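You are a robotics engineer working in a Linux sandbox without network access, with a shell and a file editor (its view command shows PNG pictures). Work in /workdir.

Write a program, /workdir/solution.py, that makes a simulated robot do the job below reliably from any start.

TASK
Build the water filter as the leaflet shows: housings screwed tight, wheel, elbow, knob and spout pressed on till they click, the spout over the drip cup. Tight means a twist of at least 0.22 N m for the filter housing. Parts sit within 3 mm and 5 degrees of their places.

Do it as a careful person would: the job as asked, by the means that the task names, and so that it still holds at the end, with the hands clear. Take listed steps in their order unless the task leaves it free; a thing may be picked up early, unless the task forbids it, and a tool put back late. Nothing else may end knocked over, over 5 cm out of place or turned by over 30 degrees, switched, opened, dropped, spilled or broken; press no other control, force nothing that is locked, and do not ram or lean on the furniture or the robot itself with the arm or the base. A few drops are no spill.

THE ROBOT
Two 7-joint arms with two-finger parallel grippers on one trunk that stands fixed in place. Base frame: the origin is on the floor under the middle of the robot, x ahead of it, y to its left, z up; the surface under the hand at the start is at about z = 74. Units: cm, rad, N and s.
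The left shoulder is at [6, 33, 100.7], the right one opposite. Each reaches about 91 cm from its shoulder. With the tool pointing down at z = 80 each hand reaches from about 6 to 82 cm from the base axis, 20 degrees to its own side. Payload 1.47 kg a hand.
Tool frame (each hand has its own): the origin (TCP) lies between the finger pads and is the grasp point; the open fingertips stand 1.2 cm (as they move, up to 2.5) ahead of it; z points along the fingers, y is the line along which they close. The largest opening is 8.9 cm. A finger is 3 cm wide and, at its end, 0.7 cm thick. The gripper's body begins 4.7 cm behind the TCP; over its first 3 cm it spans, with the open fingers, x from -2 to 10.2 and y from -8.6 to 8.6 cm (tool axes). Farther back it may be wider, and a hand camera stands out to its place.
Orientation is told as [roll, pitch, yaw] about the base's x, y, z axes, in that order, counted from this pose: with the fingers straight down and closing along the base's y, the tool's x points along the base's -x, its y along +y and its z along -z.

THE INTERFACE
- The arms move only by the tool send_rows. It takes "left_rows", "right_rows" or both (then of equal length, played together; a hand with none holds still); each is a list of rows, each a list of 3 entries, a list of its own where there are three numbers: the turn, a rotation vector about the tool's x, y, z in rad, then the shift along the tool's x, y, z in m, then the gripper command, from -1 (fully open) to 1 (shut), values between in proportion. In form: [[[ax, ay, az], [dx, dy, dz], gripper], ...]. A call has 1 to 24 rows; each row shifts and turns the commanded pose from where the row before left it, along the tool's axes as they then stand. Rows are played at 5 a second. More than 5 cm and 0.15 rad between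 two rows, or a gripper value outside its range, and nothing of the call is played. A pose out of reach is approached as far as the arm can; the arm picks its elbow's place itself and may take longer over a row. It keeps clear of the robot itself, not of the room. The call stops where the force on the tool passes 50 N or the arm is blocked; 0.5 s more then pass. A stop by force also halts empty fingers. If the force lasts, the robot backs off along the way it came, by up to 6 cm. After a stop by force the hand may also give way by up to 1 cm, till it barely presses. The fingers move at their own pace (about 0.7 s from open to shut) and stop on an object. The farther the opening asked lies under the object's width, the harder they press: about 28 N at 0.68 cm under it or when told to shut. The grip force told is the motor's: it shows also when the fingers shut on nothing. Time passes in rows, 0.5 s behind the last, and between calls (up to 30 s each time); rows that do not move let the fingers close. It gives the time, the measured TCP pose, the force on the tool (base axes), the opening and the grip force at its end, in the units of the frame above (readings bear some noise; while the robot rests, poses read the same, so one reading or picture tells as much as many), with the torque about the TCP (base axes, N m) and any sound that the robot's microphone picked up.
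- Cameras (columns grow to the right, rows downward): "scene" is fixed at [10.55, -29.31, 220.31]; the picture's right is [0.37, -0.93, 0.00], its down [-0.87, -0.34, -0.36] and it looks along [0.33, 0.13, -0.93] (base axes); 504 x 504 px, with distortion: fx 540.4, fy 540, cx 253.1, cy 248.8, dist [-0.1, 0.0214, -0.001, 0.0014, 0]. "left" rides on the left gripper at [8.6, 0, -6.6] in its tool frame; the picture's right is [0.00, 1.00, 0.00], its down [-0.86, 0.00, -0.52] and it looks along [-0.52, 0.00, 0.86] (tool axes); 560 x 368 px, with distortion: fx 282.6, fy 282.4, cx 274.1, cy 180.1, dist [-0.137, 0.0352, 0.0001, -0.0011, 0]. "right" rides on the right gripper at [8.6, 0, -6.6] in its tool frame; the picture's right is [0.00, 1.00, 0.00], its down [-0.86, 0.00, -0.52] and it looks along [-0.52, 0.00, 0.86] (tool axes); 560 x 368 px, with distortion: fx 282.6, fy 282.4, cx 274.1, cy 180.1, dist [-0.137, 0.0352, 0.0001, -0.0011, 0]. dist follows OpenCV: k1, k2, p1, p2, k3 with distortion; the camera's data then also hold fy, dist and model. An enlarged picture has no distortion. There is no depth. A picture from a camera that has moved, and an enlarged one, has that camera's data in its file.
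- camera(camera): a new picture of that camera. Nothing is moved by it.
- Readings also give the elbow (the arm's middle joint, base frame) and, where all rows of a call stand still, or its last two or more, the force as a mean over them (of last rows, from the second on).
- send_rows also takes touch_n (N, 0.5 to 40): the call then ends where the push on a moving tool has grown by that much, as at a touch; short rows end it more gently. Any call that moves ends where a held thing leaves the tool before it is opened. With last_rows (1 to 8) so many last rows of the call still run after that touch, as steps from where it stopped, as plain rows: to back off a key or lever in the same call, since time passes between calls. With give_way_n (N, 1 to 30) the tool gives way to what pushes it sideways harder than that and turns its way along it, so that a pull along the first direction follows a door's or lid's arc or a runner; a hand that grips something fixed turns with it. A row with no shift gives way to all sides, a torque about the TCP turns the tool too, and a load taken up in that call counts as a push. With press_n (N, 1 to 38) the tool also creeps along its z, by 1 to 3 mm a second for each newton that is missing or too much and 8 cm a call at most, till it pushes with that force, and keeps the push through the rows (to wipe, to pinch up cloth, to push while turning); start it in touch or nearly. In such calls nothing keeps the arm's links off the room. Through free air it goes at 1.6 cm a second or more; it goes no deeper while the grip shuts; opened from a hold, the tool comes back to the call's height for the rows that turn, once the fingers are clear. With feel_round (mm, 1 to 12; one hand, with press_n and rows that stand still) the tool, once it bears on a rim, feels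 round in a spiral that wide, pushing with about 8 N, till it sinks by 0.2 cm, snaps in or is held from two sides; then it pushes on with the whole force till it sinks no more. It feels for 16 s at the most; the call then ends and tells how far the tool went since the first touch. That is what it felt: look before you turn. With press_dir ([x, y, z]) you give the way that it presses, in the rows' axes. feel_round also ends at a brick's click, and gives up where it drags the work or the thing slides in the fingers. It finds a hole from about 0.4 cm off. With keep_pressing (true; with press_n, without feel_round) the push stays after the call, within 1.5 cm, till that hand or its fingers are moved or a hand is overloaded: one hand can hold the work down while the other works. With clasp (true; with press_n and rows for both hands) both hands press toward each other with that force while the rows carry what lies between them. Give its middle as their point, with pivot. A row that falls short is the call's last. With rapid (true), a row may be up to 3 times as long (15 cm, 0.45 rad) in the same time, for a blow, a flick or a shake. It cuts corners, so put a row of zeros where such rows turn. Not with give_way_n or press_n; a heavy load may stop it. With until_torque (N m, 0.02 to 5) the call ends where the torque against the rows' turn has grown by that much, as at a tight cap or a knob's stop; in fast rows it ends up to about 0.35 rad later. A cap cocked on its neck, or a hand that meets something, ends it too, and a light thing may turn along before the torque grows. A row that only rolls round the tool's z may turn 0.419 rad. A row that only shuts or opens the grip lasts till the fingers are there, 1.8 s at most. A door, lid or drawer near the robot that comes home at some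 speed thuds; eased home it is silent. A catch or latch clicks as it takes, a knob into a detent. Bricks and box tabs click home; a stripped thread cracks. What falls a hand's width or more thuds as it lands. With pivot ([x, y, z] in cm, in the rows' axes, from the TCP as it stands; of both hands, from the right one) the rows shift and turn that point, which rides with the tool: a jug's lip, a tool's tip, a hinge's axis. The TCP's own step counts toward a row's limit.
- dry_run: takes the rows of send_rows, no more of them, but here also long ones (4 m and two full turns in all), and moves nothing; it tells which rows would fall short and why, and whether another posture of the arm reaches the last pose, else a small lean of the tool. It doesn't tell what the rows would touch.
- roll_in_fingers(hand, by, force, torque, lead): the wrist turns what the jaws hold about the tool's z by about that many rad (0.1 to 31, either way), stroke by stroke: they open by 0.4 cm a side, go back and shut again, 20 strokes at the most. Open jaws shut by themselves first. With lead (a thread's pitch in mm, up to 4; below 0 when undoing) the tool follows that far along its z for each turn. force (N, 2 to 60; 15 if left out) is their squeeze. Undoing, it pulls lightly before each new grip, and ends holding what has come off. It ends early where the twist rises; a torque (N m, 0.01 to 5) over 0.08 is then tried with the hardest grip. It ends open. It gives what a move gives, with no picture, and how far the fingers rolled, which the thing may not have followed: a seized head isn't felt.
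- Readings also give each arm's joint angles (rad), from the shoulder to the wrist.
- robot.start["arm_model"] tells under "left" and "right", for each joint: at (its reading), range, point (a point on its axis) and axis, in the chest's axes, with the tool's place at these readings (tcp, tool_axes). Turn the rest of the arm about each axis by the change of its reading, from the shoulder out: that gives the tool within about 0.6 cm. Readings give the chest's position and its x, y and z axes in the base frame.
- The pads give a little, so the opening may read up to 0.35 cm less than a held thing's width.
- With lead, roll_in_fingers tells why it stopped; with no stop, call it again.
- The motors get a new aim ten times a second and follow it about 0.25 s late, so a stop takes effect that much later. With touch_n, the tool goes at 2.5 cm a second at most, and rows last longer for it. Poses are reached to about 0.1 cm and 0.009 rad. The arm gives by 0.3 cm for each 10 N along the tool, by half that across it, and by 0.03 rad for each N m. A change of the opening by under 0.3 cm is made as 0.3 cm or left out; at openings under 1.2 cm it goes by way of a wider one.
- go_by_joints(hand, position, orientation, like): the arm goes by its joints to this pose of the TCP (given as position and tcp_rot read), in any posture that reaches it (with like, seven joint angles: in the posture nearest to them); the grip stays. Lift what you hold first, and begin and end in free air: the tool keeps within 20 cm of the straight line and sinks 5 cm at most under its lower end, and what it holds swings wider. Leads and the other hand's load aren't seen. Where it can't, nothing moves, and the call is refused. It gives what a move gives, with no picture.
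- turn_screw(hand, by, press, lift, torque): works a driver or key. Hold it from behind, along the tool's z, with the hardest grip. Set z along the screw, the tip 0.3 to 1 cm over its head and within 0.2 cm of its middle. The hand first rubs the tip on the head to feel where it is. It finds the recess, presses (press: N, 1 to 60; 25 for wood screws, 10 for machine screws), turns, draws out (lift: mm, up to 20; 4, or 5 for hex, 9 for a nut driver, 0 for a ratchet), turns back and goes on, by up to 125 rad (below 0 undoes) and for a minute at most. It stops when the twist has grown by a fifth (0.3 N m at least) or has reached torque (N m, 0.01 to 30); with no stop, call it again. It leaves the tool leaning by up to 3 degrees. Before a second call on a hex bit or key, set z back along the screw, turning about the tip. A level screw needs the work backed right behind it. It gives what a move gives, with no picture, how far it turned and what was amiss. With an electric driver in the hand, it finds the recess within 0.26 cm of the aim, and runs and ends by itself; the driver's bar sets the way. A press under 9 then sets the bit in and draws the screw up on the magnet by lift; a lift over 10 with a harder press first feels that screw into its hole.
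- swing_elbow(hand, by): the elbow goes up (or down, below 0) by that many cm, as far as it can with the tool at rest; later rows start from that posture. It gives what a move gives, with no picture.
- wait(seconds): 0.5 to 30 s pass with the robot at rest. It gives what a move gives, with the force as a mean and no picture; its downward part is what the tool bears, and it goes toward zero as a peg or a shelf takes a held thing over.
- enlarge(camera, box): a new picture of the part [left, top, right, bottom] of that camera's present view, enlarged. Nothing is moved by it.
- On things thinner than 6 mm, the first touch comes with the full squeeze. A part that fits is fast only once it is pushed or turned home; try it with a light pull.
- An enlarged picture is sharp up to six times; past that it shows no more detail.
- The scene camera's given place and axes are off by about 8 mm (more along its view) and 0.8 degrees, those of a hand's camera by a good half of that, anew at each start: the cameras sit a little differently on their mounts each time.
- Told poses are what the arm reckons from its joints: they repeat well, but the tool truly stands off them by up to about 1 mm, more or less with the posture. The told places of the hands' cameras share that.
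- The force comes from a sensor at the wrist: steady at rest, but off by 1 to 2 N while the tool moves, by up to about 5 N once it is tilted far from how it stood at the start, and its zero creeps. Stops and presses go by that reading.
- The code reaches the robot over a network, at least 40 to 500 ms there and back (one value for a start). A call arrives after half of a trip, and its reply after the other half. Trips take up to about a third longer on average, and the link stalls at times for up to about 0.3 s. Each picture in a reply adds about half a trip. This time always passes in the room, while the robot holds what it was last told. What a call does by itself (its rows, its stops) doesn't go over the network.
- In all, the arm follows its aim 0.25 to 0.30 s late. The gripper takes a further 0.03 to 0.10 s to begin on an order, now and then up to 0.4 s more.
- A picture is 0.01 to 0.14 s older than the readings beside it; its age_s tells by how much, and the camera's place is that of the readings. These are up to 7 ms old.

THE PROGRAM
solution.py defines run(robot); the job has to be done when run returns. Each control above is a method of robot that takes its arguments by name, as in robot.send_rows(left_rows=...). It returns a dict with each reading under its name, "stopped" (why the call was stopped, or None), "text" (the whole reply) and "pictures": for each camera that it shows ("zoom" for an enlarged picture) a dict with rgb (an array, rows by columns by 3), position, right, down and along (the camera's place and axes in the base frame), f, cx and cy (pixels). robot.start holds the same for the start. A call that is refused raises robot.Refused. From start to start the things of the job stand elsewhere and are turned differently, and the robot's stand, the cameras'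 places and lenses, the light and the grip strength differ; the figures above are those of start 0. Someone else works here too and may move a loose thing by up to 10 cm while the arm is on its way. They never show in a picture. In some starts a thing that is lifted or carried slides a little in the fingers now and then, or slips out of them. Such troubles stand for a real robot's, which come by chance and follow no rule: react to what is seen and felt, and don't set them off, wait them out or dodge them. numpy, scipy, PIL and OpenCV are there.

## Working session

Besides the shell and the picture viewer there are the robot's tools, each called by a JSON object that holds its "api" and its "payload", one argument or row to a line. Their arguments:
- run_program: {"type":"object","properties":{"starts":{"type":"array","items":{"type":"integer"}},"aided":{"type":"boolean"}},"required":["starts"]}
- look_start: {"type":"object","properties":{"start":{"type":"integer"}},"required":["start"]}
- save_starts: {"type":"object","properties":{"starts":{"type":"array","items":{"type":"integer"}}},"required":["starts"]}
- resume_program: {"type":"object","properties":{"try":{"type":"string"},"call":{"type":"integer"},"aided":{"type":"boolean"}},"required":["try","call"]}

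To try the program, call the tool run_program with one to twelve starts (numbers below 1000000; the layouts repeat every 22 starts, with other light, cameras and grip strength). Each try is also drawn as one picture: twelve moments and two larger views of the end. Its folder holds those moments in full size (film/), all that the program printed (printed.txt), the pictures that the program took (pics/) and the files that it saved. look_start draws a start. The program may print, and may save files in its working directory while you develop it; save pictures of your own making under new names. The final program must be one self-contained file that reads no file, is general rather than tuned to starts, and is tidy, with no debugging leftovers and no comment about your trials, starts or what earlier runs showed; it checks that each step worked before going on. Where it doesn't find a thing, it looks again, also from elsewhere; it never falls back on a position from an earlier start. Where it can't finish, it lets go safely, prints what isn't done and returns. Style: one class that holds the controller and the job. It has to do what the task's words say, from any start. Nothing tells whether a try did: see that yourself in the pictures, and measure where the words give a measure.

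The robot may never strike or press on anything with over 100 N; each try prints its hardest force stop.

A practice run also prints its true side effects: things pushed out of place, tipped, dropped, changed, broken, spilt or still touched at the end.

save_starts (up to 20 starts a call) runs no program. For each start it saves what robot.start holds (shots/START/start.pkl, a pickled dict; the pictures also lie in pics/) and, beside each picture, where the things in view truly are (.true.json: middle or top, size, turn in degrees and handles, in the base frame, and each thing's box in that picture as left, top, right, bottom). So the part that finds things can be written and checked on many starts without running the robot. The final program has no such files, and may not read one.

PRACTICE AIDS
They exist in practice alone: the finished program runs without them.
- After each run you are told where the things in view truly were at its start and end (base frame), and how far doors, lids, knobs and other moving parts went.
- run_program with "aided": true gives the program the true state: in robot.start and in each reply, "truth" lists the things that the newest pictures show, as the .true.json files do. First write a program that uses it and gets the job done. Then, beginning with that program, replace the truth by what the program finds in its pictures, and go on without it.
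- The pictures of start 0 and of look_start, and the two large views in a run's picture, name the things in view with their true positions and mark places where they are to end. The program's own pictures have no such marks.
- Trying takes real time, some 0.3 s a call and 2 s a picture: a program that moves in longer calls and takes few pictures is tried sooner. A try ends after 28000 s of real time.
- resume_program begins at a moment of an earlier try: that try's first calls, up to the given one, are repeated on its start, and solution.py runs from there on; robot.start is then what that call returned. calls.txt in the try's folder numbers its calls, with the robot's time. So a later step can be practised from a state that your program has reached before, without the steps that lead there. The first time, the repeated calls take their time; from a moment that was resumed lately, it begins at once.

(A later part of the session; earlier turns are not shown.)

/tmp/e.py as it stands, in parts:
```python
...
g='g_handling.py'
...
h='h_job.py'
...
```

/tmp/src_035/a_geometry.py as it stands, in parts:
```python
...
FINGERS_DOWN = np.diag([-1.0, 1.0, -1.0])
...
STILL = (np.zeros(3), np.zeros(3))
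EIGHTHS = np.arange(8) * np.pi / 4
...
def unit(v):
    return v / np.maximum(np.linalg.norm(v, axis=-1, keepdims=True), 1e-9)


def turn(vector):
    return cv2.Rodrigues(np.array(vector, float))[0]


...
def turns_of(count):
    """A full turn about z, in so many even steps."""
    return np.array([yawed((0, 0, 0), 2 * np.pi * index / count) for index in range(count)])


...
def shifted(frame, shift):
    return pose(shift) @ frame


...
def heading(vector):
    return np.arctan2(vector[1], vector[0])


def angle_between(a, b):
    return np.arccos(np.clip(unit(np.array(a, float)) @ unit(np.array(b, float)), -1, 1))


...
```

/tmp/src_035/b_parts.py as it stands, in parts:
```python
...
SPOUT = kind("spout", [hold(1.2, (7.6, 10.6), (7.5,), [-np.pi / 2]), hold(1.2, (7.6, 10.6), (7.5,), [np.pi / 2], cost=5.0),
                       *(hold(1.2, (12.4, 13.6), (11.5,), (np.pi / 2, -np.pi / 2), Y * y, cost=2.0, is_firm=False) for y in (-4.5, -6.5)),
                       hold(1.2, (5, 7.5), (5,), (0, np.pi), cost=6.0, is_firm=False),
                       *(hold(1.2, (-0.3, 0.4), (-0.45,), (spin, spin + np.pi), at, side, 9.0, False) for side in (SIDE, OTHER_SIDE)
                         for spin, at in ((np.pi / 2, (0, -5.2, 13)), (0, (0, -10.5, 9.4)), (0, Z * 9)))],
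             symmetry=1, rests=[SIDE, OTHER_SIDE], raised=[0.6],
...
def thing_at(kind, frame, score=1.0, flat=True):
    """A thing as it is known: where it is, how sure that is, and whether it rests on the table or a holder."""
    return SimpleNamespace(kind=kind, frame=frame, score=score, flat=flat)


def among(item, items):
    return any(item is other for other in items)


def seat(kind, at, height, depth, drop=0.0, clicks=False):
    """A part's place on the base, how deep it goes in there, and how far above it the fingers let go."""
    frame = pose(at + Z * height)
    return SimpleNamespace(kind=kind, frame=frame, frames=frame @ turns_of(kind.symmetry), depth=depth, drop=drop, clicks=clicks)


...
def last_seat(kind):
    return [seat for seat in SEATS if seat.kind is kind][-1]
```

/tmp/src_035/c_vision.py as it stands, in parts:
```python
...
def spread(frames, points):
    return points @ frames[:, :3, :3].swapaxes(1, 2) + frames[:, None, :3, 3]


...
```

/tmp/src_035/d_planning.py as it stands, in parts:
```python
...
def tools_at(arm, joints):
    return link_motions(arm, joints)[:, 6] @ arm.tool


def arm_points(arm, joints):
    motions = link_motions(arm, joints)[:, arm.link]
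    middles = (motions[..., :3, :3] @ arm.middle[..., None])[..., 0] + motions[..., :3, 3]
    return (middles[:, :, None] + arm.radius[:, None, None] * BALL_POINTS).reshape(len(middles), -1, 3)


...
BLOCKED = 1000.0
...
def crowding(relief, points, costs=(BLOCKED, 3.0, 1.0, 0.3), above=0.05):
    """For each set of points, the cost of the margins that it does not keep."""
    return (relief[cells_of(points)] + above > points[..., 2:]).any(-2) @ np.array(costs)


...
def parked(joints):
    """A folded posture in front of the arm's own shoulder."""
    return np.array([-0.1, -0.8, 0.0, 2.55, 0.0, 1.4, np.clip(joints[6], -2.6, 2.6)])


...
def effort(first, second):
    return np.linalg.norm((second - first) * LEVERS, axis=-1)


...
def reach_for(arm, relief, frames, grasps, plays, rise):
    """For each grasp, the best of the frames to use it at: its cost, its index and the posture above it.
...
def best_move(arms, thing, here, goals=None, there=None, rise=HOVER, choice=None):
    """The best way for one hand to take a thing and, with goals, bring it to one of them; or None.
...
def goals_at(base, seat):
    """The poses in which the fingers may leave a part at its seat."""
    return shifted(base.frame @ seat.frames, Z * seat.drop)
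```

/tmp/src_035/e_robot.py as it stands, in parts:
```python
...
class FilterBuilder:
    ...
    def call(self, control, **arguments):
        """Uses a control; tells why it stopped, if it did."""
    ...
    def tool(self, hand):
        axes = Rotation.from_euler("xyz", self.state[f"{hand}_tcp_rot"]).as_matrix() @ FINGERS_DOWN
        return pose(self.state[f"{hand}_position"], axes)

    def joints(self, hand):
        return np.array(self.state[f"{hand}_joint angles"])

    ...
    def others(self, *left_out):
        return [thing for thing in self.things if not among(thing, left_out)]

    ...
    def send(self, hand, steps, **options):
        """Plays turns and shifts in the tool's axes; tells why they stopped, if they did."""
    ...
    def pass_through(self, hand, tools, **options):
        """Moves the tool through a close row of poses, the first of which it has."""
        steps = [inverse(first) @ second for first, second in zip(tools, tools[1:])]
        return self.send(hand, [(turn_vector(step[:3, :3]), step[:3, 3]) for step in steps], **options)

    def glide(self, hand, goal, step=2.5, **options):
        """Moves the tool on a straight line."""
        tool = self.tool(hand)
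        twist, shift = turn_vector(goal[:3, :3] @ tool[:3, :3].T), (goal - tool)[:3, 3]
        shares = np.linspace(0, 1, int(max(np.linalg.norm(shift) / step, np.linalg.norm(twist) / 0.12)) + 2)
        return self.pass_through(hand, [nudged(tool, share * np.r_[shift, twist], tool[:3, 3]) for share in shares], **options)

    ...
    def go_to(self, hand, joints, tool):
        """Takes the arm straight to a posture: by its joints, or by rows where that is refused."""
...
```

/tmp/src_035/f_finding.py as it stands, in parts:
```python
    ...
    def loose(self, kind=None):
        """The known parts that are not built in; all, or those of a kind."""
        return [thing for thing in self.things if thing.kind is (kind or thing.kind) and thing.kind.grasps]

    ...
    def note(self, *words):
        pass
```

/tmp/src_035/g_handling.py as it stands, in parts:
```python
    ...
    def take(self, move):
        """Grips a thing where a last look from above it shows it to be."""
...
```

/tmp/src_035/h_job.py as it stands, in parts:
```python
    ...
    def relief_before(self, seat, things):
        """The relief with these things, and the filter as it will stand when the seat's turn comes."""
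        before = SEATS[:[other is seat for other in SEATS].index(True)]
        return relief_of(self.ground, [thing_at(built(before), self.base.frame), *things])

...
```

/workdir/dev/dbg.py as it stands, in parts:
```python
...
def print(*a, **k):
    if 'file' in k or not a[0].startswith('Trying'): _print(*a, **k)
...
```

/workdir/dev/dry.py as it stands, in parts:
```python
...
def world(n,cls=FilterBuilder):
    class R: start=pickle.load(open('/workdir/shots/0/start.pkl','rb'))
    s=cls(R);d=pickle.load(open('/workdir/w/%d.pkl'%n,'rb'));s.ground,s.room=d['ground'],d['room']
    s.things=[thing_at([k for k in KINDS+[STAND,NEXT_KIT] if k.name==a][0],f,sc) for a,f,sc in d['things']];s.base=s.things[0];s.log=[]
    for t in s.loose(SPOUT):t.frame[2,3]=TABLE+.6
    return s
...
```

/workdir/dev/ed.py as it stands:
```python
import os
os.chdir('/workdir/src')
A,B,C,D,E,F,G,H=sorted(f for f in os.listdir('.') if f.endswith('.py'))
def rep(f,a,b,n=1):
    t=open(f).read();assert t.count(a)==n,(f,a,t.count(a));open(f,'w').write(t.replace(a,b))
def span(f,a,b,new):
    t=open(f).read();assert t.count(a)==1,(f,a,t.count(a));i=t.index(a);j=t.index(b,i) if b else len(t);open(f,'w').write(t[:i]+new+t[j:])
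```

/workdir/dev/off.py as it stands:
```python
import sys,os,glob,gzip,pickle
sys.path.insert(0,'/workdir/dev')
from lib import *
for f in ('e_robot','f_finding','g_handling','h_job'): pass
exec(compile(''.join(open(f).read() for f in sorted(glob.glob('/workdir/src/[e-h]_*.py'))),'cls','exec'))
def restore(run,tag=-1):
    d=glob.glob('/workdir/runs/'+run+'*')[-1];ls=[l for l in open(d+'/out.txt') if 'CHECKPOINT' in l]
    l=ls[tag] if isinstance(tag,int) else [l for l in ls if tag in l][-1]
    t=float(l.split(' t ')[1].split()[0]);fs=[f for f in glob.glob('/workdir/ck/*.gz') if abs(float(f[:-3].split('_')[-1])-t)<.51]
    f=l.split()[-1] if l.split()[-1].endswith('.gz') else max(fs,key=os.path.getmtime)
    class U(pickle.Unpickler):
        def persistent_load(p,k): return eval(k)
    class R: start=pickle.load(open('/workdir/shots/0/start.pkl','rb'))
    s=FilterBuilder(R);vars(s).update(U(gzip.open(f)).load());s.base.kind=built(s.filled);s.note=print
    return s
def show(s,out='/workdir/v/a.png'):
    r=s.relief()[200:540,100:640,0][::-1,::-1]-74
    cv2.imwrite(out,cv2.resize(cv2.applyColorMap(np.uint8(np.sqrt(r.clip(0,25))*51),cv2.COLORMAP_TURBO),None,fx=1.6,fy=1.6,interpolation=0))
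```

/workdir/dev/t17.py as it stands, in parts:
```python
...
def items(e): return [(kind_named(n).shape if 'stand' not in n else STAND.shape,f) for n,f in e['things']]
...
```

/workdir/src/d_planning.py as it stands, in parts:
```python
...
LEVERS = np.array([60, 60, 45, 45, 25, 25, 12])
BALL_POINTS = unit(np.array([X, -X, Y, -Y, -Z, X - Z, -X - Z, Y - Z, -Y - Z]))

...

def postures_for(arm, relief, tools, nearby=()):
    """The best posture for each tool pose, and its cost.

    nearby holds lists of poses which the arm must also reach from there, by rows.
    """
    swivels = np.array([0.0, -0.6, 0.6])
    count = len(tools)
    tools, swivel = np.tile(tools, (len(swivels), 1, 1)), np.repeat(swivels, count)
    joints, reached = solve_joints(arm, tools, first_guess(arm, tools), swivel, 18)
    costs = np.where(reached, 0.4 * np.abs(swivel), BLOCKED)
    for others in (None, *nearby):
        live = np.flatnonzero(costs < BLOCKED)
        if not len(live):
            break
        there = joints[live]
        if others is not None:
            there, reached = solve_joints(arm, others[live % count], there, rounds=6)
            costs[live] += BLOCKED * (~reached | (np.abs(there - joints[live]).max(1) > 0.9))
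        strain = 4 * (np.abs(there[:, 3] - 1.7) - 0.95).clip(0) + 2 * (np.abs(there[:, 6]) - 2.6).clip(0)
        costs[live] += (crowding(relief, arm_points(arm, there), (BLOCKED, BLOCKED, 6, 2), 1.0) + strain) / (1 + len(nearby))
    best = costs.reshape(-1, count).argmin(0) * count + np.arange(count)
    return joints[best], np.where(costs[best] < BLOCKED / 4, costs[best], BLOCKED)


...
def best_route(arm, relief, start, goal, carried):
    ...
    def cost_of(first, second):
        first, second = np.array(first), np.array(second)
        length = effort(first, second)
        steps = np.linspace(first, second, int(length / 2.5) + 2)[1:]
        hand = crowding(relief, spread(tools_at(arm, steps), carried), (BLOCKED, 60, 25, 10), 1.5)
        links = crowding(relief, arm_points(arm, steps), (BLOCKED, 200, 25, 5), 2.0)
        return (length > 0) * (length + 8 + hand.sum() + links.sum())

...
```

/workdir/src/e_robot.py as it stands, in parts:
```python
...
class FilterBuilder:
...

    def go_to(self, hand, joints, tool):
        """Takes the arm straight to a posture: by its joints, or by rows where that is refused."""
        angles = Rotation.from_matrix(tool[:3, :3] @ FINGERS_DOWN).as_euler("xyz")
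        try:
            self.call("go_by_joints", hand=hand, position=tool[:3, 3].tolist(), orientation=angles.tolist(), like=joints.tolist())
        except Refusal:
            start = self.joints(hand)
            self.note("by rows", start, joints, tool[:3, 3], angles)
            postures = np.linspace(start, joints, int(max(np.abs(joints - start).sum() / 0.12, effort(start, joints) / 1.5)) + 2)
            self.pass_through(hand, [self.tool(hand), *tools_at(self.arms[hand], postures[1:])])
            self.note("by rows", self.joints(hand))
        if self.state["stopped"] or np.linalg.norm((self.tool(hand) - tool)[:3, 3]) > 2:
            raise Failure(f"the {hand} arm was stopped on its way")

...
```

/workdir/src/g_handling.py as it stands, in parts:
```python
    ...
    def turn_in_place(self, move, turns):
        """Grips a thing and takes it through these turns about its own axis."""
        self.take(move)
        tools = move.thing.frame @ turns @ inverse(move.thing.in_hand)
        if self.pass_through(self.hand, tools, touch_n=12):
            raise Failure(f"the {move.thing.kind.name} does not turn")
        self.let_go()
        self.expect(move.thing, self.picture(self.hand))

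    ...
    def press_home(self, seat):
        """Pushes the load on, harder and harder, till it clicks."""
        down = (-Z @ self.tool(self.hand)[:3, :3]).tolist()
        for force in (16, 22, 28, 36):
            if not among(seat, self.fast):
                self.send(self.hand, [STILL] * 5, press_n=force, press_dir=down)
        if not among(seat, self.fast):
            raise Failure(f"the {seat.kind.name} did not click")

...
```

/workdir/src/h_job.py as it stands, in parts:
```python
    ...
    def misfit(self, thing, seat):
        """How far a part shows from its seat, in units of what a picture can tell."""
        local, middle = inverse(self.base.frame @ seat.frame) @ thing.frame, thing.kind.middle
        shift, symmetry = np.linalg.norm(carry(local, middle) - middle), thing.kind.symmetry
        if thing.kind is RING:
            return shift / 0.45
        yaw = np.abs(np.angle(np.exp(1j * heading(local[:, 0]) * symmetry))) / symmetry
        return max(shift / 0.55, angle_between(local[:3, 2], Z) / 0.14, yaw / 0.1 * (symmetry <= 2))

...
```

```bash
cd /workdir && cat src/f_finding.py
```

```text
    def among_others(self, views, thing=None):
        """The views, told what may hide this thing in them."""
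        for view in views:
            view.blockers = [(other.kind.shape, other.frame) for other in self.others(thing)]
        return views

    def views_of(self, point, distance, count=2, hands=HANDS):
        views = []
        for _ in range(count):
            views.append(self.look_at(point, distance, hands, views))
        return views

    def close_views(self, thing):
        return self.views_of(middle_of(thing), 19 + np.ptp(thing.kind.shape.skin, axis=0).max() / 2)

    def look_round(self, earlier=()):
        """Views that cover the table, unlike the earlier ones."""
        views = []
        for hand, spots in (("right", ((46, -30), (82, -32), (80, -30), (56, -4))),
                            ("left", ((56, 4), (80, 30), (82, 32), (46, 28)))):
            for spot in spots:
                near = [view for view in views[-1:] if spot[0] > 70] + list(earlier[len(views):len(views) + 1])
                views.append(self.look_at(np.array([*spot, TABLE]), 42, [hand], near))
        for _ in range(3):
            unseen = (np.abs(MAP - [64, -6]) < [34, 52]).all(-1)
            for view in views:
                pixels, steepness = from_above(view, 0)
                unseen &= (sample(view.clear, pixels) == 0) | (steepness < 0.55)
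            unseen = cv2.GaussianBlur(np.float32(unseen), (0, 0), 4 / MAP_CELL)
            if unseen.max() > 0.2:
                spot = MAP[np.unravel_index(unseen.argmax(), MAP_SIZE)].clip((40, -44), (88, 40))
                views.append(self.look_at(np.array([*spot, TABLE]), 40, earlier=views))
        return views

    def loose(self, kind=None):
        """The known parts that are not built in; all, or those of a kind."""
        return [thing for thing in self.things if thing.kind is (kind or thing.kind) and thing.kind.grasps]

    def open_seats(self):
        return [seat for seat in SEATS if not among(seat, self.filled)]

    def set_filled(self, seats):
        self.filled, self.base.kind = seats, built(seats)

    def lacking(self, kind):
        return sum(seat.kind is kind for seat in self.open_seats()) - len(self.loose(kind))

    def in_doubt(self):
        return any(self.lacking(seat.kind) for seat in SEATS) or any(thing.score < SURE for thing in self.loose())

    def accept(self, found):
        """Adds the best of these finds, as far as parts are lacking."""
        for thing in sorted(found, key=lambda thing: -thing.score):
            if self.lacking(thing.kind) and not overlaps(thing, self.loose()):
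                self.things.append(thing)

    def search(self, views, within=True, tumbled=False):
        """Adds those of the lacking parts that the views show for sure, and returns the likely finds."""
        likely = []
        for group in SEARCH_ORDER:
            wanted = [kind for kind in group if self.lacking(kind)]
            maps_at = colour_maps(views, self.things, self.room) if wanted else None
            for kind in wanted:
                taken = footprints([thing for thing in self.things if thing.kind is not STAND], 0.4)
                allowed = (self.room == 0) & (tumbled | (MAP[..., 0] > 28)) & within & (~taken | (kind is SPOUT))
                found = find(self.among_others(views), maps_at, kind, self.lacking(kind), allowed, tumbled)
                self.note("found", kind.name, *['(%.1f %.1f %.1f) up %.1f s %.2f' % (*t.frame[:3, 3], t.frame[2, 2], t.score) for t in found[:4]])
                likely += found[:self.lacking(kind) + 2]
                self.accept(thing for thing in found if thing.score > SURE)
        return likely

    def confirm(self):
        """Has a closer look at the parts that were not seen for sure."""
        doubtful = [thing for thing in self.loose() if thing.score < SURE]
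        looks = [(self.views_of(middle_of(thing), 26), footprints([thing], 4)) for thing in doubtful]
        self.things = self.others(*doubtful)
        self.accept([thing for views, within in looks for thing in self.search(views, within)])

    def find_base(self, views):
        """Finds the base in the views; where they do not show it, more are added from elsewhere."""
        kind = built(self.filled)
        self.things = self.others(self.base)
        for _ in range(3):
            found = find(self.among_others(views), colour_maps(views, [], self.room), kind, 1, self.room == 0)
            if found:
                self.base = found[0]
                self.things.append(self.base)
                return
            views += self.look_round(views)
        raise Failure("the base is not to be seen")

    def calibrate(self, views, distance):
        """Adds two views of the base for each hand, and fits the base and the cameras' places on the hands to all."""
        middle = carry(self.base.frame, STAGES[1] + 4 * Z)
        for hand in sorted(HANDS, key=lambda hand: hand != self.hand):
            views += self.views_of(middle, distance, 2, [hand])
        for reach in (0.8, 0.3, 0.15):
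            self.base.frame = fit_edges(self.among_others(views, self.base), BASE.shape, self.base.frame,
                                        freedoms_of([X, Y], [Z * 0.03]), reach, 0.4, list(self.lenses.values()))[0]
        self.note("lenses", *[lens.error * [1, 1, 1, 20, 20, 20] for lens in self.lenses.values()])

    def survey(self):
        """Finds the room, the kit and the true places of the cameras on the hands."""
        views = self.look_round()
        self.room = room_of(bare_table(views)[0])
        self.find_base(views)
        self.ground = TABLE + on_floor(np.maximum(self.room, 14))
        self.calibrate(views, 27)
        kits = next_kit(self.among_others(views), self.room)
        self.things, self.room = self.things + kits, np.maximum(self.room, far_corner(kits))
        self.accept(self.search(views))
        self.ground = ground_of(views, self.things, self.room)
        self.calibrate(views, 17)
        self.confirm()
        if self.in_doubt():
            views += self.look_round(views)
            self.review(views)
        for spout in self.loose(SPOUT):
            guess = shifted(spout.frame, Z * (TABLE - spout.frame[2, 3]))
            self.things.append(thing_at(STAND, settled(self.among_others(views), STAND, [guess], 0.5)[0]))
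        self.ground = ground_of(views, self.things, self.room)

    def refit(self, thing, views, reach=0.4, loosely=False):
        """Fits a thing's place to new views, loosely its height and tilt too; tells if they allow that it is there."""
        shape, size = thing.kind.shape, thing.kind.shape.half.max()
        views = [view for view in self.among_others(views, thing) if len(faces_shown(view, thing.kind, thing.frame)) > 8 + size
                 and len(visible_edges(view, shape, thing.frame, 0.3)[0]) > 8 + 2 * size]
        if not views:
            return True
        turns = [] if is_round(thing.kind, thing.frame) else [Z * reach / size / 3]
        freedoms = freedoms_of([reach * X, reach * Y], turns)
        if loosely:
            freedoms = freedoms_of([0.1 * X, 0.1 * Y, reach * Z], [0.03 * X, 0.03 * Y, *turns])
        frame = fit_edges(views, shape, thing.frame, freedoms, reach, min(size ** 0.5 / 10, 0.25))[0]
        score = agreement(views, thing.kind, frame)
        self.note("refit", thing.kind.name, (frame - thing.frame)[:3, 3], round(score, 2))
        is_there = score > max(LIKELY, thing.score / 2)
        thing.frame, thing.score = (frame, max(score, thing.score)) if is_there else (thing.frame, 0.0)
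        return is_there

    def expect(self, thing, view, **options):
        if not self.refit(thing, [view], **options):
            raise Failure(f"the {thing.kind.name} is not where it should be", thing)

    def check_placed(self, thing, frame):
        """Looks how a part sits that the hand has just left at this pose on the base."""
        view, on_base = self.picture(self.hand), inverse(self.base.frame) @ frame
        thing.frame, thing.flat, thing.score = frame, False, SURE
        self.expect(self.base, view, reach=0.2)
        thing.frame = self.base.frame @ on_base
        if thing.kind is RING:
            views = self.among_others([view, self.look_at(frame[:3, 3], 22, [self.hand], [view])], thing)
            hanging = thing.frame @ turns_of(6) @ pose(0.6 * Z, turn(0.25 * X))
            thing.frame, thing.score = best_fit(views, RING, [thing.frame, *hanging])
            if thing.score < FAIR:
                raise Failure("the sealing ring is not where it should be", thing)
        else:
            self.expect(thing, view, loosely=True)
        self.note("PLACED", thing.kind.name, (inverse(self.base.frame) @ thing.frame)[:3, 3], "tilt", np.degrees(angle_between(thing.frame[:3, 2], Z)).round(1),
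                  "yaw", np.degrees(heading((inverse(self.base.frame) @ thing.frame)[:, 0])).round(1), round(thing.score, 2))

    def shows_in_seat(self, seat, views, default):
        """How well the views bear out a part in this seat; the default where they cannot tell."""
        frame = self.base.frame @ seat.frame
        for view in views:
            view.blockers = [(BASE.shape, self.base.frame), *((thing.kind.shape, thing.frame) for thing in self.loose()),
                             *((other.kind.shape, self.base.frame @ other.frame) for other in self.filled if other is not seat)]
        showing = [view for view in views if unblocked(view, carry(frame, seat.kind.shape.skin[:60])).mean() > 0.4]
        if not showing:
            return default
        return agreement(showing, seat.kind, fit_edges(showing, seat.kind.shape, frame, freedoms_of(0.1 * np.eye(3)), 0.2)[0])

    def check_seats(self, views):
        """Counts a seat as open again where its part has gone."""
        kept = []
        for seat in self.filled[::-1]:
            is_covered = any(np.linalg.norm((other.frame - seat.frame)[:2, 3]) < 1 for other in kept)
            self.note("SEATS", seat.kind.name, None if is_covered else self.shows_in_seat(seat, views, None))
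            if (is_covered or self.shows_in_seat(seat, views, 1) > LIKELY
                    or self.shows_in_seat(seat, self.close_views(thing_at(seat.kind, self.base.frame @ seat.frame)), 1) > 0.22):
                kept.insert(0, seat)
        self.set_filled(kept)

    def fallen(self, views, kind, point, reach, hints=()):
        """The likeliest pose near the point of a lacking part, in whatever way it lies."""
        heights = relief_of(TABLE + on_floor(200 * np.sign(self.room)), self.things)[..., 0]
        thing = find_fallen(self.among_others(views), kind, heights, point, reach, hints)
        self.note("FALLEN", kind.name, middle_of(thing), "tilt", np.degrees(angle_between(thing.frame[:3, 2], Z)).round(), round(thing.score, 2), "flat", thing.flat, "reach", reach)
        return thing

    def examine(self, finds):
        """Has a close look at finds, the likeliest first, and adds those that it bears out, as they prove to lie."""
        examined = []
        for thing in sorted(finds, key=lambda thing: -thing.score):
            same_kind = [other for other in examined if other.kind is thing.kind]
            if thing.score > LIKELY and self.lacking(thing.kind) and not overlaps(thing, self.loose() + same_kind):
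                self.things.append(thing)
                views = self.close_views(thing)
                self.things = self.others(thing)
                examined.append(self.fallen(views, thing.kind, middle_of(thing), 3, [thing.frame]))
                self.accept(other for other in examined[-1:] if other.score > SURE + 0.05)
        self.accept(thing for thing in examined if thing.score > FAIR)

    def verify(self, thing, views):
        """Tells if a thing lies as it was known to; where the views do not bear that out, close ones are added."""
        points = carry(thing.frame, thing.kind.shape.skin[:30])
        showing = [view for view in self.among_others(views, thing) if unblocked(view, points).mean() > 0.6]
        if thing.score and self.refit(thing, showing and best_views(showing, thing.frame, thing.kind), loosely=not thing.flat):
            return True
        views += self.close_views(thing)
        return self.refit(thing, views[-2:], loosely=not thing.flat)

    def review(self, views, point=None):
        """Checks what is known against the views, and searches anew for all parts in doubt, also round the point."""
        if not self.verify(self.base, views):
            self.find_base(views + self.look_round(views))
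            self.refit(self.base, self.close_views(self.base), 0.8)
        for thing in self.loose():
            self.verify(thing, views)
        self.check_seats(views)
        finds = [thing for thing in self.loose() if thing.score < SURE]
        self.things = self.others(*finds)
        for seat in filter(lambda seat: self.lacking(seat.kind), self.open_seats()):
            finds.append(thing_at(seat.kind, self.base.frame @ seat.frame, self.shows_in_seat(seat, views, 0), flat=False))
            if point is not None and seat is last_seat(seat.kind):
                finds.append(self.fallen(views, seat.kind, point, 14))
        known = self.others()
        finds += self.search(views, tumbled=True)
        self.things = known
        self.examine(finds)

    def look_again(self, point, suspect):
        """Brings what is known up to date: round the point, then on the whole table and along the base."""
        if among(suspect, self.loose()):
            self.things, suspect.score = self.others(suspect), SURE
            self.examine([suspect])
        self.review(self.views_of(point * (1, 1, 0) + Z * (TABLE + 3), 31, 3), point)
        if self.in_doubt():
            self.review(self.look_round(views))
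        for along in (-10, 10):
            if self.in_doubt():
                point = carry(self.base.frame, (along, 0, 3))
                self.review(self.views_of(point, 31, 4), point)

    def note(self, *words):
        pass
```

```bash
cd /workdir && cat dev/dry.py dev/fin2.py mk.sh && cat src/a_geometry.py | sed -n 1,244p | grep -n -e '^def ' -e '^[A-Z_, ]* = ' 
```

```text
from off import *
def world(n,cls=FilterBuilder):
    class R: start=pickle.load(open('/workdir/shots/0/start.pkl','rb'))
    s=cls(R);d=pickle.load(open('/workdir/w/%d.pkl'%n,'rb'));s.ground,s.room=d['ground'],d['room']
    s.things=[thing_at([k for k in KINDS+[STAND,NEXT_KIT] if k.name==a][0],f,sc) for a,f,sc in d['things']];s.base=s.things[0];s.log=[]
    for t in s.loose(SPOUT):t.frame[2,3]=TABLE+.6
    return s
def lean(m):return np.degrees(angle_between(m.frame[:3,:3]@m.grasp.tool[:3,2],-Z))
class Dry(FilterBuilder):
    def take(s,m):
        s.m=m;s.load=m.thing;m.thing.frame=m.frame;s.log.append('%s%s%s%.0f/%.0f'%('ROUGH'*m.grasp.is_rough+'WEAK'*(not m.grasp.is_firm),m.thing.kind.name.split()[-1][:4],m.hand[0].upper(),m.cost,lean(m)))
    def look_again(s,*a):pass
    def examine(s,f):s.things+=f
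    def inspect(s):return True
    def turn_in_place(s,m,turns):
        s.take(m);m.thing.frame=m.thing.frame@turns[-1];s.load=None;s.log[-1]+='TURN%.0f'%np.degrees(heading(turns[-1][:,0]))
    def lift(s,r):pass
    def set_down(s,goals,depth=0):
        s.load.frame=goals[np.abs(goals-s.m.goal).sum((1,2)).argmin()];s.log[-1]+='>(%.0f,%.0f,t%.0f)'%(*s.load.frame[:2,3],np.degrees(angle_between(s.load.frame[:3,2],Z)));s.load=None
    def put_in(s,move):
        seat=move.seat
        s.take(move);s.load.frame=shifted(move.goal,-Z*(.25+seat.drop));s.fast+=[seat]*seat.clicks;s.load=None
        if move.cost<6 and seat.kind is not ELBOW and seat.kind is not SPOUT and lean(move)<35:s.log.pop()
    def screw_tight(s,h,q):
        s.fast.append(q)
        assert best_move(s.arms,h,s.relief(h),choice=straight_grasps(HOUSING))
    def picture(s,h):pass
    def refit(s,*a):return True
    def persist(s,step,*a):
        for i in range(10):
            if step(*a):return
        raise Failure('loop')
    def survey(s):pass
if __name__=='__main__':
  for n in eval(sys.argv[1]):
    s=world(n,Dry);t=time.time()
    try:s.build()
    except Failure as e:s.log.append('FAIL %s'%e);show(s,'/workdir/v/f%d.png'%n)
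    print(n,'%.0fs'%(time.time()-t),[len(p.frames) for p in s.perches],*s.log,flush=True)
from lib import *
for d in sorted(glob.glob('/workdir/runs/'+sys.argv[1])):
    try:L=pickle.load(open(d+'/log.pkl','rb'))
    except Exception: continue
    out={};b=None
    for e in L['pics']:
        for t in e['truth'] or []:
            if 'filter base' in t['name']:b=t
        for t in e['truth'] or []:
            if b and (t['name'].endswith('elbow') or t['name'].endswith('spout')):
                B=yawed((*b['centre'][:2],TABLE),np.radians(b['yaw']))@pose((0,3.55,0));p=carry(inverse(B),t['centre'])
                if np.linalg.norm(p[:2]-(-16.2,1.3))<2 or np.linalg.norm(p[:2]-(13.6,-3))<2:out[t['name'][-5:]]=(p.round(1).tolist(),(t['yaw']-b['yaw']+180)%360-180,t['tilt'])
    ls=[l.split('yaw')[1].split()[0] for l in open(d+'/out.txt') if 'PLACED elbow [-1' in l or 'PLACED spout [' in l]
    if out:print(d[-11:],out,ls)
cat src/[a-h]_*.py dev/dbg.py $1 > solution.py; python -m py_compile solution.py
17:X, Y, Z = np.eye(3)
18:TABLE, TABLE_FRONT = 74.0, 30.0
19:HANDS = ("left", "right")
20:FINGERS_DOWN = np.diag([-1.0, 1.0, -1.0])
21:WIDEST = 8.88
22:CROSSING = 20
23:STILL = (np.zeros(3), np.zeros(3))
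24:EIGHTHS = np.arange(8) * np.pi / 4
29:def unit(v):
33:def turn(vector):
37:def turn_vector(matrix):
41:def pose(place=(0, 0, 0), axes=np.eye(3)):
47:def yawed(place, yaw):
51:def turns_of(count):
56:def is_upright(frame):
60:def twisted(twist):
64:def inverse(frame):
68:def carry(frame, points):
72:def shifted(frame, shift):
76:def axes_along(z, y_hint=Y):
84:def heading(vector):
88:def angle_between(a, b):
97:def tube(low, high, radius, bore=0.0, at=(0, 0, 0), along=Z, has_rims=True):
103:def hollow(mouth, end, radius, bore, depth):
111:def box(low, high, frame=np.eye(4), has_rims=True):
116:def shape_of(solids):
122:def creases(shape, spacing):
143:def limbs(shape, eye, spacing):
158:def hidden(shape, points, eye, grow=-0.03):
183:def distance_to(shape, points):
194:def skin(shape, spacing):
211:def fingertip(gap):
216:def fingers(gap):
227:FINGER_OUTLINE = np.vstack([np.linspace(*ends, 16) for ends in (  # from the middle of the pad's end
230:HAND_BODY = [box((-2.4, -5.3, -8), (2.4, 5.3, -4.7)), box((-3.6, -5.3, -15), (3.6, 5.3, -8)),
233:BODY_POINTS = skin(shape_of(HAND_BODY), 1.3)
234:LINE_OF_SIGHT = np.linspace((8.6, 0, -6.6), (2, 0, 0.5), 12)
238:def hand_shape(gap):
243:def hand_points(gap):
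```

```bash
cd /workdir && grep -n -A28 -e '^def searched' -e '^def settled' -e '^def best_fit' -e '^def agreement' -e '^def fit_edges' src/c_vision.py | cut -d- -f2- | cut -c1-170
```

```text
136:def fit_edges(views, shape, frame, freedoms, reach, spacing=0.25, lenses=()):
    """Moves a pose till the shape's edges lie on those in the views.

    freedoms are twists about the shape's middle, each as long as the pose may be off that way;
    reach is how far edges are sought. The places of the given lenses on their hands are fitted too,
    and once they are near, to the fingers as well.
    Returns the pose and the share of edge points that found an edge.
    """
    freedoms = np.reshape(freedoms, (-1, 6))
    start, pivot = frame, carry(frame, shape.frames[:, :3, 3].mean(0))
    own, play = len(freedoms), np.array([0.45] * 3 + [0.007] * 3)
    values = np.concatenate([np.zeros(own), *(lens.error / play for lens in lenses)])
    for width in reach * np.array([1, 0.5, 0.25, 0.12]):
        rows, offsets, strengths, scales = [], [], [], []
        for view, on_fingers in product(views, (False, True) if lenses and reach < 0.5 else [False]):
            points, pixels, normals = finger_edges(view) if on_fingers else visible_edges(view, shape, frame, spacing)
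            if len(points) < 5:
                continue
            scale = view.focal[0] / np.linalg.norm(points - camera_in(view)[:3, 3], axis=1).mean()
            moved = [pixels if on_fingers else pixels_of(view, carry(nudged(np.eye(4), 1e-3 * twist, pivot), points))
                     for twist in freedoms]
            moved += [pixels_of(view, points, camera_in(view) @ twisted(1e-3 * twist)) if lens is view.lens else pixels
                      for lens in lenses for twist in np.diag(play)]
            rows.append(np.stack([((m - pixels) * normals).sum(1) for m in moved], 1) * 1e3 / scale)
            steps = np.linspace(-1, 1, 41) * max(2.5 * width * scale, 4)
            across = edge_strength(view, pixels[:, None] + steps[:, None] * normals[:, None], normals)[0]
            before, peak, after = across[:, :-2], across[:, 1:-1], across[:, 2:]
            fine = 0.5 * (before - after) / np.minimum(before - 2 * peak + after, -1e-6)
            offsets.append((steps[1:-1] + fine.clip(-1, 1) * (steps[1] - steps[0])) / scale)
-
296:def agreement(views, kind, frame):
    """How well the views bear out a thing at this pose, by its colours and its edges, from 0 to 1."""
    scores, weights = [], []
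    for view in views:
        _, pixels, normals = visible_edges(view, kind.shape, frame, 0.3)
        shown = faces_shown(view, kind, frame)
        if len(pixels) > 8 and len(shown) > 5:
            likeness = colours_at(view, pixels_of(view, carry(frame, kind.shape.skin[shown])))[0]
            likeness = likeness[np.arange(len(shown)), kind.shape.tints[shown]]
            scores.append([likeness.mean() / 255, edge_match(view, pixels, normals).mean()])
            weights.append(len(pixels) / np.linalg.norm((view.told - frame)[:3, 3]))
    colour, edges = np.average(scores, 0, weights) if scores else (0, 0)
    return min(colour / 0.35, 1) * edges


def best_views(views, frame, kind, count=3):
    """The views that show most of a thing, from nearest and from unlike sides."""
    points = carry(frame, kind.shape.skin[:30])
    sights = np.array([view.told[:3, 3] for view in views]) - points[0]
    worth = np.array([unblocked(view, points).mean() ** 2 for view in views]) / np.linalg.norm(sights, axis=1)
    chosen = []
    while len(chosen) < count and worth.max() > 0:
        chosen.append(views[worth.argmax()])
        worth *= (np.linalg.norm(unit(sights) - unit(sights[worth.argmax()]), axis=1) / 0.6).clip(0, 1) ** 0.7
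    return chosen


def square(size):
    return np.ones((2 * round(size / MAP_CELL / 2) + 1,) * 2, np.uint8)
-
351:def searched(views, kind, frame, shifts, turns):
    """The pose, among these small changes of it, at which the thing's edges are best borne out; and how well."""
    pivot = carry(frame, kind.middle)
    scores, count = np.zeros((len(turns), len(shifts))) - 0.3 * np.linalg.norm(shifts, axis=1), 20
    for view in views:
        points, pixels, normals = visible_edges(view, kind.shape, frame, kind.shape.half.max() ** 0.5 / 4)
        if len(points) > 8:
            moves = pixels_of(view, points.mean(0) + shifts) - pixels_of(view, points.mean(0))
            count += len(points)
            for index, twist in enumerate(turns):
                turned = pixels_of(view, carry(nudged(np.eye(4), np.r_[0, 0, 0, twist], pivot), points))
                scores[index] += edge_agreement(view, turned[:, None] + moves, normals).sum(0)
    index, shift = np.unravel_index(scores.argmax(), scores.shape)
    return nudged(frame, np.r_[shifts[shift], turns[index]], pivot), scores.max() / count


def grid_of(reach, step, first=X, second=Y):
    steps = np.arange(-round(reach / step), round(reach / step) + 1) * step
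    return np.array([a * first + b * second for a in steps for b in steps if np.hypot(a, b) < reach + step / 2])


372:def settled(views, kind, frames, reach):
    """The pose, near one of these, at which a thing rests in the views; and how well they bear it out."""
    views, shifts = best_views(views, frames[0], kind), grid_of(reach, 0.25)
    step = min(0.8 / np.ptp(kind.shape.skin[:200], axis=0).max(), 0.14)
    rough = [searched(views, kind, frame, shifts, np.outer([0] if is_round(kind, frame) else range(-2, 3), Z * step))
             for frame in frames]
    fits = []
    for frame, _ in sorted(rough, key=lambda pair: -pair[1])[:2]:
        freedoms = freedoms_of([0.3 * X, 0.3 * Y], [] if is_round(kind, frame) else [Z * step])
        frame = fit_edges(views, kind.shape, frame, freedoms, 0.25, kind.shape.half.max() ** 0.5 / 6)[0]
        fits.append((frame, agreement(views, kind, frame)))
    return max(fits, key=lambda pair: pair[1] + 0.03 * (is_upright(pair[0]) and pair[0][2, 3] > TABLE + 0.5))


def footprints(things, margin):
    """The map cells that the things stand over, or within the margin of."""
    covered = np.zeros(MAP_SIZE, np.uint8)
    for thing in things:
        covered[map_cells(carry(thing.frame, thing.kind.shape.skin))] = 1
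    return cv2.dilate(covered, square(2 * margin)) > 0


SURE, FAIR, LIKELY = 0.5, 0.36, 0.28


def find(views, maps_at, kind, count, allowed, tumbled=False):
    """The likely places of things of a kind, the surest first; the search ends once count are sure."""
    tried, taken = [], ~allowed
    for cell, frames in proposals(maps_at, kind, kind.rests + kind.raised + kind.tumbles * tumbled, allowed):
-
520:def best_fit(views, kind, frames):
    """The pose that the views bear out best, fitted freely from each of these; and how well."""
    def merit(frame):
        return agreement(views, kind, frame) + 0.05 * (laid_flat(kind, frame, 0.4) is not None) - is_sunk(kind, frame, views[0].blockers)

    freedoms = freedoms_of(0.3 * np.eye(3), 0.1 * np.eye(3))
    twins = max((fit_edges(views, kind.shape, frame, freedoms, 0.3, 0.15)[0] for frame in frames), key=merit) @ kind.twins
    frame = twins[twins[:, 2, 2].round(3).argmax()]
    return frame, agreement(views, kind, frame)


def fallen_poses(kind, heights, point, reach, leaning, random):
    """Random poses round a point in which a thing would rest on these heights, lying flat or leaning."""
    count, rests = 100000, np.array(kind.rests + kind.tumbles + [np.eye(4)] * 2 * leaning)
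    frames = turns_of(72)[random.integers(72, size=count)] @ rests[random.integers(len(rests), size=count)]
    frames = jostled(frames, kind.middle, 0, leaning * random.choice([0.15, 0.35, 0.7], (count, 1)), random)
    away = unit(random.normal(size=(count, 3)) * (1, 1, 0)) * reach * random.random((count, 1)) ** 0.7
    frames[:, :3, 3] = point + away - frames[:, :3, :3] @ kind.middle
    points = spread(frames, kind.shape.skin[:50])
    frames[:, 2, 3] += np.sort(heights[cells_of(points)] - points[..., 2], 1)[np.arange(count), -random.choice([1, 1, 3, 6], count)]
    return frames


def best_coloured(views, kind, frames, random):
    """The fifth of these poses at which the views have the thing's colours most."""
    points, likeness = spread(frames, kind.shape.skin[:5]).reshape(-1, 500, 3), 0
    for view in views:
        colours = colours_at(view, pixels_of(view, points)).reshape(len(frames), 5, -1)
        likeness += colours[:, range(5), kind.shape.tints[:5]].clip(0, 90).sum(1)
```

```bash
cd /workdir/dev && cat > e60.py <<'EOF'
from ed import *
# A
rep(H,'''        """How far a part shows from its seat, in units of what a picture can tell."""''','''        """How far a part shows from its seat, in units of what a picture can tell; a click counts for more than that."""''')
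rep(H,'''        return max(shift / 0.55, angle_between(local[:3, 2], Z) / 0.14, yaw / 0.1 * (symmetry <= 2))''',
'''        leeway = 2.5 if self.has_clicked(seat) else 1
        return max(max(shift / 0.55, angle_between(local[:3, 2], Z) / 0.14) / leeway, yaw / 0.1 * (symmetry <= 2))''')
# B
rep(H,'''        self.take(move)
        self.fast = [other''','''        self.take(move)
        if self.has_clicked(seat):
            self.glide(self.hand, shifted(self.tool(self.hand), 1.5 * Z), 0.3, touch_n=35)
        self.fast = [other''')
rep(F,'''    def set_filled(self, seats):''','''    def has_clicked(self, seat):
        return seat.clicks and among(seat, self.fast)

    def set_filled(self, seats):''')
rep(G,'''            if not among(seat, self.fast):
                self.send(self.hand, [STILL] * 5, press_n=force, press_dir=down)
        if not among(seat, self.fast):''','''            if not self.has_clicked(seat):
                self.send(self.hand, [STILL] * 5, press_n=force, press_dir=down)
        if not self.has_clicked(seat):''')
# D, G
rep(D,'''BALL_POINTS = unit(np.array([X, -X, Y, -Y, -Z, X - Z, -X - Z, Y - Z, -Y - Z]))''',
'''BALL_POINTS = np.array([-Z, *(turn(Z * (around + lean)) @ turn(Y * lean) @ -Z for lean in (0.45, 0.9, 1.57) for around in EIGHTHS)])''')
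rep(D,'''def postures_for(''','''def trespass(arm, points):
    """For each set of points, whether it reaches to where the other arm is parked."""
    return ((points[..., 0] < 44.5) & (arm.side * points[..., 1] < -22) & (points[..., 2] > 94)).any(-1)


def postures_for(''')
rep(D,'''        costs[live] += (crowding(relief, arm_points(arm, there), (BLOCKED, BLOCKED, 6, 2), 1.0) + strain) / (1 + len(nearby))''',
'''        links = arm_points(arm, there)
        strain += crowding(relief, links, (BLOCKED, BLOCKED, 6, 2), 1.0) + 20 * trespass(arm, links)
        costs[live] += strain / (1 + len(nearby))''')
rep(D,'''        hand = crowding(relief, spread(tools_at(arm, steps), carried), (BLOCKED, 60, 25, 10), 1.5)
        links = crowding(relief, arm_points(arm, steps), (BLOCKED, 200, 25, 5), 2.0)
        return (length > 0) * (length + 8 + hand.sum() + links.sum())''',
'''        hand, links = spread(tools_at(arm, steps), carried), arm_points(arm, steps)
        costs = crowding(relief, hand, (BLOCKED, 60, 25, 10), 1.5) + crowding(relief, links, (BLOCKED, 200, 25, 5), 2.0)
        return (length > 0) * (length + 8 + costs.sum() + 60 * trespass(arm, np.hstack([hand, links])).sum())''')
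# F
span(E,'''    def go_to(self''','''        if self.state["stopped"] or np.linalg''','''    def go_to(self, hand, joints, tool, splits=2):
        """Takes the arm straight to a posture by its joints; where that is refused, in halves, and at last by rows."""
        arm, start = self.arms[hand], self.joints(hand)
        angles = Rotation.from_matrix(tool[:3, :3] @ FINGERS_DOWN).as_euler("xyz")
        try:
            self.call("go_by_joints", hand=hand, position=tool[:3, 3].tolist(), orientation=angles.tolist(), like=joints.tolist())
        except Refusal:
            self.note("by rows", splits, start, joints, tool[:3, 3], angles)
            if splits:
                self.go_to(hand, (start + joints) / 2, tools_at(arm, (start + joints) / 2)[0], splits - 1)
                self.go_to(hand, joints, tool, splits - 1)
            else:
                postures = np.linspace(start, joints, int(max(np.abs(joints - start).sum() / 0.12, effort(start, joints) / 1.5)) + 2)
                self.pass_through(hand, [self.tool(hand), *tools_at(arm, postures[1:])])
''')
EOF
python e60.py; cd ..; grep -h "REFUSED" runs/03[45]_*/out.txt | cut -c1-260 | sed 's/[0-9.]\+/N/g' | sort | uniq -c | sort -rn | head; grep -h real runs/035_*/out.txt; sed -n 345,350p src/c_vision.py; grep -n -A8 "^def nudged" src/*.py; grep -n -A6 "^def freedoms_of" src/*.py
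```

```text
     26 REFUSED go_by_joints go_by_joints was refused (it found no way there; nothing moved)
    real 858 s, cpu 85 s, sim 1223 s
    real 946 s, cpu 91 s, sim 1408 s
    real 1153 s, cpu 190 s, sim 1694 s
    real 910 s, cpu 79 s, sim 1303 s
    real 904 s, cpu 84 s, sim 1338 s
    real 1225 s, cpu 150 s, sim 1533 s
    real 901 s, cpu 90 s, sim 1305 s
    real 701 s, cpu 106 s, sim 1005 s
    walls = (y < right) | (x > back)
    covered = cv2.morphologyEx(np.uint8(~wood & ~walls & (x > back - 24)), cv2.MORPH_OPEN, square(13)) > 0
    depth = np.cumsum(covered, 0) * MAP_CELL
    return np.where(walls, 130, np.where(depth > 0, (1 + 2.5 * depth).clip(None, 30), 0)).astype(np.float32)


src/c_vision.py:131:def nudged(frame, twist, pivot):
src/c_vision.py-132-    """The frame after a shift twist[:3] and a turn twist[3:] about the pivot."""
src/c_vision.py-133-    return pose(pivot + twist[:3], turn(twist[3:])) @ pose(-pivot) @ frame
src/c_vision.py-134-
src/c_vision.py-135-
src/c_vision.py-136-def fit_edges(views, shape, frame, freedoms, reach, spacing=0.25, lenses=()):
src/c_vision.py-137-    """Moves a pose till the shape's edges lie on those in the views.
src/c_vision.py-138-
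src/c_vision.py-139-    freedoms are twists about the shape's middle, each as long as the pose may be off that way;
src/c_vision.py:185:def freedoms_of(shifts=(), turns=()):
src/c_vision.py-186-    return [np.r_[s, 0, 0, 0] for s in shifts] + [np.r_[0, 0, 0, t] for t in turns]
src/c_vision.py-187-
src/c_vision.py-188-
src/c_vision.py-189-# ---------------------------------------------------------------- finding things
src/c_vision.py-190-
src/c_vision.py-191-MAP_LOW, MAP_CELL, MAP_SIZE = np.array([22.0, -72.0]), 0.4, (211, 341)
```

```bash
cd /workdir/dev && cat > t32.py <<'EOF'
from dry import *
home=last_seat(SPOUT)
good=[g for g in SPOUT.grasps if g.is_firm and g.tool[1,0]>0.5]
neck=[g for g in SPOUT.grasps if g.is_firm and not g.tool[1,0]>0.5]
print([(round(g.cost,1),round(np.degrees(angle_between(g.tool[:3,2],-Z))),g.tool[:3,3].round(1).tolist(),g.tool[:3,0].round(1).tolist()) for g in good])
print([(round(g.cost,1),round(np.degrees(angle_between(g.tool[:3,2],-Z))),g.tool[:3,3].round(1).tolist(),g.tool[:3,0].round(1).tolist()) for g in neck])
for n in range(22,42):
    s=world(n,Dry);sp=s.loose(SPOUT)[0]
    rel=s.relief_before(home,s.others(s.base,*s.loose()))
    goals=shifted(goals_at(s.base,home),.25*Z)
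    out=[]
    for k in range(12):
        t=thing_at(SPOUT,sp.frame@turns_of(12)[k])
        m=best_move(s.arms,t,rel,goals,rel,home.depth+2.5,good)
        out.append('%s%.0f'%(m.hand[0],m.cost) if m else '-')
    place=[(h[0],round(reach_for(a,rel,goals,good,(0,.7),4.4)[0].min(),1)) for h,a in s.arms.items()]
    print(n,sp.frame[:2,3].round(),round(np.degrees(heading(sp.frame[:,0]))),'base',round(np.degrees(heading(s.base.frame[:,0]))),place,*out,flush=True)
EOF
OMP_NUM_THREADS=1 python t32.py
```

```text
[(np.float64(0.0), 0, [0.0, 0.0, 10.0], [-0.0, 1.0, 0.0]), (np.float64(0.4), 0, [0.0, -0.7, 10.0], [-0.0, 1.0, 0.0]), (np.float64(0.6), 15, [0.0, -0.5, 10.3], [-0.0, 1.0, 0.3]), (np.float64(0.9), 15, [-0.0, 0.5, 10.3], [-0.0, 1.0, -0.3]), (np.float64(1.1), 15, [0.0, -1.2, 10.3], [-0.0, 1.0, 0.3]), (np.float64(1.4), 15, [-0.0, 1.2, 10.3], [-0.0, 1.0, -0.3]), (np.float64(1.4), 30, [-0.0, 0.7, 10.4], [-0.0, 0.9, -0.5]), (np.float64(1.7), 45, [-0.0, 0.7, 10.4], [-0.0, 0.7, -0.7]), (np.float64(2.1), 30, [-0.0, 1.4, 10.4], [-0.0, 0.9, -0.5]), (np.float64(2.4), 45, [-0.0, 1.4, 10.4], [-0.0, 0.7, -0.7]), (np.float64(2.4), 60, [-0.0, 0.6, 10.1], [-0.0, 0.5, -0.9]), (np.float64(2.4), 60, [-0.0, 1.4, 10.1], [-0.0, 0.5, -0.9]), (np.float64(3.6), 60, [-0.0, 2.1, 10.1], [-0.0, 0.5, -0.9])]
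[(np.float64(2.7), 75, [-0.0, 0.7, 9.6], [-0.0, 0.3, -1.0]), (np.float64(2.9), 75, [-0.0, 1.4, 9.6], [-0.0, 0.3, -1.0]), (np.float64(3.0), 90, [-0.0, 0.9, 9.0], [-0.0, 0.0, -1.0]), (np.float64(3.3), 90, [-0.0, 1.7, 9.0], [-0.0, 0.0, -1.0]), (np.float64(3.6), 75, [-0.0, 2.2, 9.6], [-0.0, 0.3, -1.0]), (np.float64(3.7), 90, [-0.0, 2.4, 9.0], [-0.0, 0.0, -1.0]), (np.float64(5.0), 0, [0.0, 0.0, 10.0], [-0.0, -1.0, 0.0]), (np.float64(5.4), 0, [0.0, 0.7, 10.0], [-0.0, -1.0, 0.0]), (np.float64(5.6), 15, [0.0, 0.5, 10.3], [-0.0, -1.0, 0.3]), (np.float64(5.9), 15, [-0.0, -0.5, 10.3], [-0.0, -1.0, -0.3]), (np.float64(6.1), 15, [0.0, 1.2, 10.3], [-0.0, -1.0, 0.3]), (np.float64(6.1), 30, [0.0, 0.7, 10.4], [-0.0, -0.9, 0.5]), (np.float64(6.4), 15, [-0.0, -1.2, 10.3], [-0.0, -1.0, -0.3]), (np.float64(6.4), 45, [0.0, 0.7, 10.4], [-0.0, -0.7, 0.7]), (np.float64(6.8), 30, [0.0, 1.4, 10.4], [-0.0, -0.9, 0.5]), (np.float64(7.1), 45, [0.0, 1.4, 10.4], [-0.0, -0.7, 0.7]), (np.float64(7.1), 60, [0.0, 0.6, 10.1], [-0.0, -0.5, 0.9]), (np.float64(7.1), 60, [0.0, 1.4, 10.1], [-0.0, -0.5, 0.9]), (np.float64(7.4), 75, [0.0, 0.7, 9.6], [-0.0, -0.3, 1.0]), (np.float64(7.6), 75, [0.0, 1.4, 9.6], [-0.0, -0.3, 1.0]), (np.float64(7.7), 90, [0.0, 0.9, 9.0], [-0.0, -0.0, 1.0]), (np.float64(8.0), 90, [0.0, 1.7, 9.0], [-0.0, -0.0, 1.0]), (np.float64(8.3), 75, [0.0, 2.2, 9.6], [-0.0, -0.3, 1.0]), (np.float64(8.3), 60, [0.0, 2.1, 10.1], [-0.0, -0.5, 0.9]), (np.float64(8.4), 90, [0.0, 2.4, 9.0], [-0.0, -0.0, 1.0])]
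22 [ 71. -54.] -173 base -86 [('l', np.float64(1000.0)), ('r', np.float64(0.0))] - - - - - - - - - - - -
23 [ 70. -47.] -177 base -90 [('l', np.float64(1000.0)), ('r', np.float64(0.0))] - - r2 r9 r2 r1 r1 r1 r7 r10 r2 -
24 [ 72. -42.] -178 base -94 [('l', np.float64(1000.0)), ('r', np.float64(0.0))] - - r2 - - r1 r1 r1 - - - -
25 [ 69. -42.] -177 base -90 [('l', np.float64(1000.0)), ('r', np.float64(0.0))] - - r1 r7 r2 r1 r1 r1 - r7 r2 -
26 [ 71. -43.] -179 base -90 [('l', np.float64(1000.0)), ('r', np.float64(0.0))] - - r2 - - - - - - - - -
27 [ 72. -39.] -177 base 177 [('l', np.float64(0.0)), ('r', np.float64(0.0))] r1 r1 r0 r0 r0 r0 r0 r0 r1 r1 r0 r1
28 [ 71. -43.] 179 base -90 [('l', np.float64(1000.0)), ('r', np.float64(0.0))] - - r2 - - r1 r1 r2 r3 - - -
29 [ 72. -42.] -180 base -92 [('l', np.float64(1000.0)), ('r', np.float64(0.0))] - - r1 r8 - r1 r1 r1 r2 r9 - -
30 [ 70. -43.] 179 base -1 [('l', np.float64(0.0)), ('r', np.float64(0.1))] - - r2 - - - - - - - - -
31 [ 70. -44.] 180 base -92 [('l', np.float64(1000.0)), ('r', np.float64(0.0))] - - - - - r2 r1 r2 r11 - - -
32 [ 70. -44.] -159 base -172 [('l', np.float64(0.0)), ('r', np.float64(0.0))] - - - - r2 r1 r2 r3 - - - -
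33 [ 71. -47.] 178 base 97 [('l', np.float64(0.0)), ('r', np.float64(0.0))] - - r2 r6 - r1 r1 r1 r2 r5 - -
34 [ 72. -43.] 179 base 180 [('l', np.float64(0.0)), ('r', np.float64(0.0))] - - r2 - - r1 r1 r1 r2 r9 - -
35 [ 70. -43.] -180 base -90 [('l', np.float64(1000.0)), ('r', np.float64(0.0))] - - r7 - - r2 r1 r2 r7 - - -
36 [ 72. -45.] -177 base -90 [('l', np.float64(1000.0)), ('r', np.float64(0.0))] - - - - - r2 r2 r5 - - - -
37 [ 71. -42.] -179 base -90 [('l', np.float64(1000.0)), ('r', np.float64(0.0))] - - r2 - - r1 r1 r1 r2 - - -
38 [ 71. -42.] -180 base -90 [('l', np.float64(1000.0)), ('r', np.float64(0.0))] - - r1 r4 - r1 r1 r1 r2 r4 r9 -
39 [ 74. -48.] -179 base -90 [('l', np.float64(1000.0)), ('r', np.float64(0.0))] - - r3 - - - r1 r1 - - - -
40 [ 72. -53.] 180 base -90 [('l', np.float64(1000.0)), ('r', np.float64(0.0))] - - r2 r8 - r1 r1 r1 r4 r9 - -
41 [ 71. -43.] 174 base -90 [('l', np.float64(1000.0)), ('r', np.float64(0.0))] - - r5 - - r1 r1 r1 r3 - - -
```

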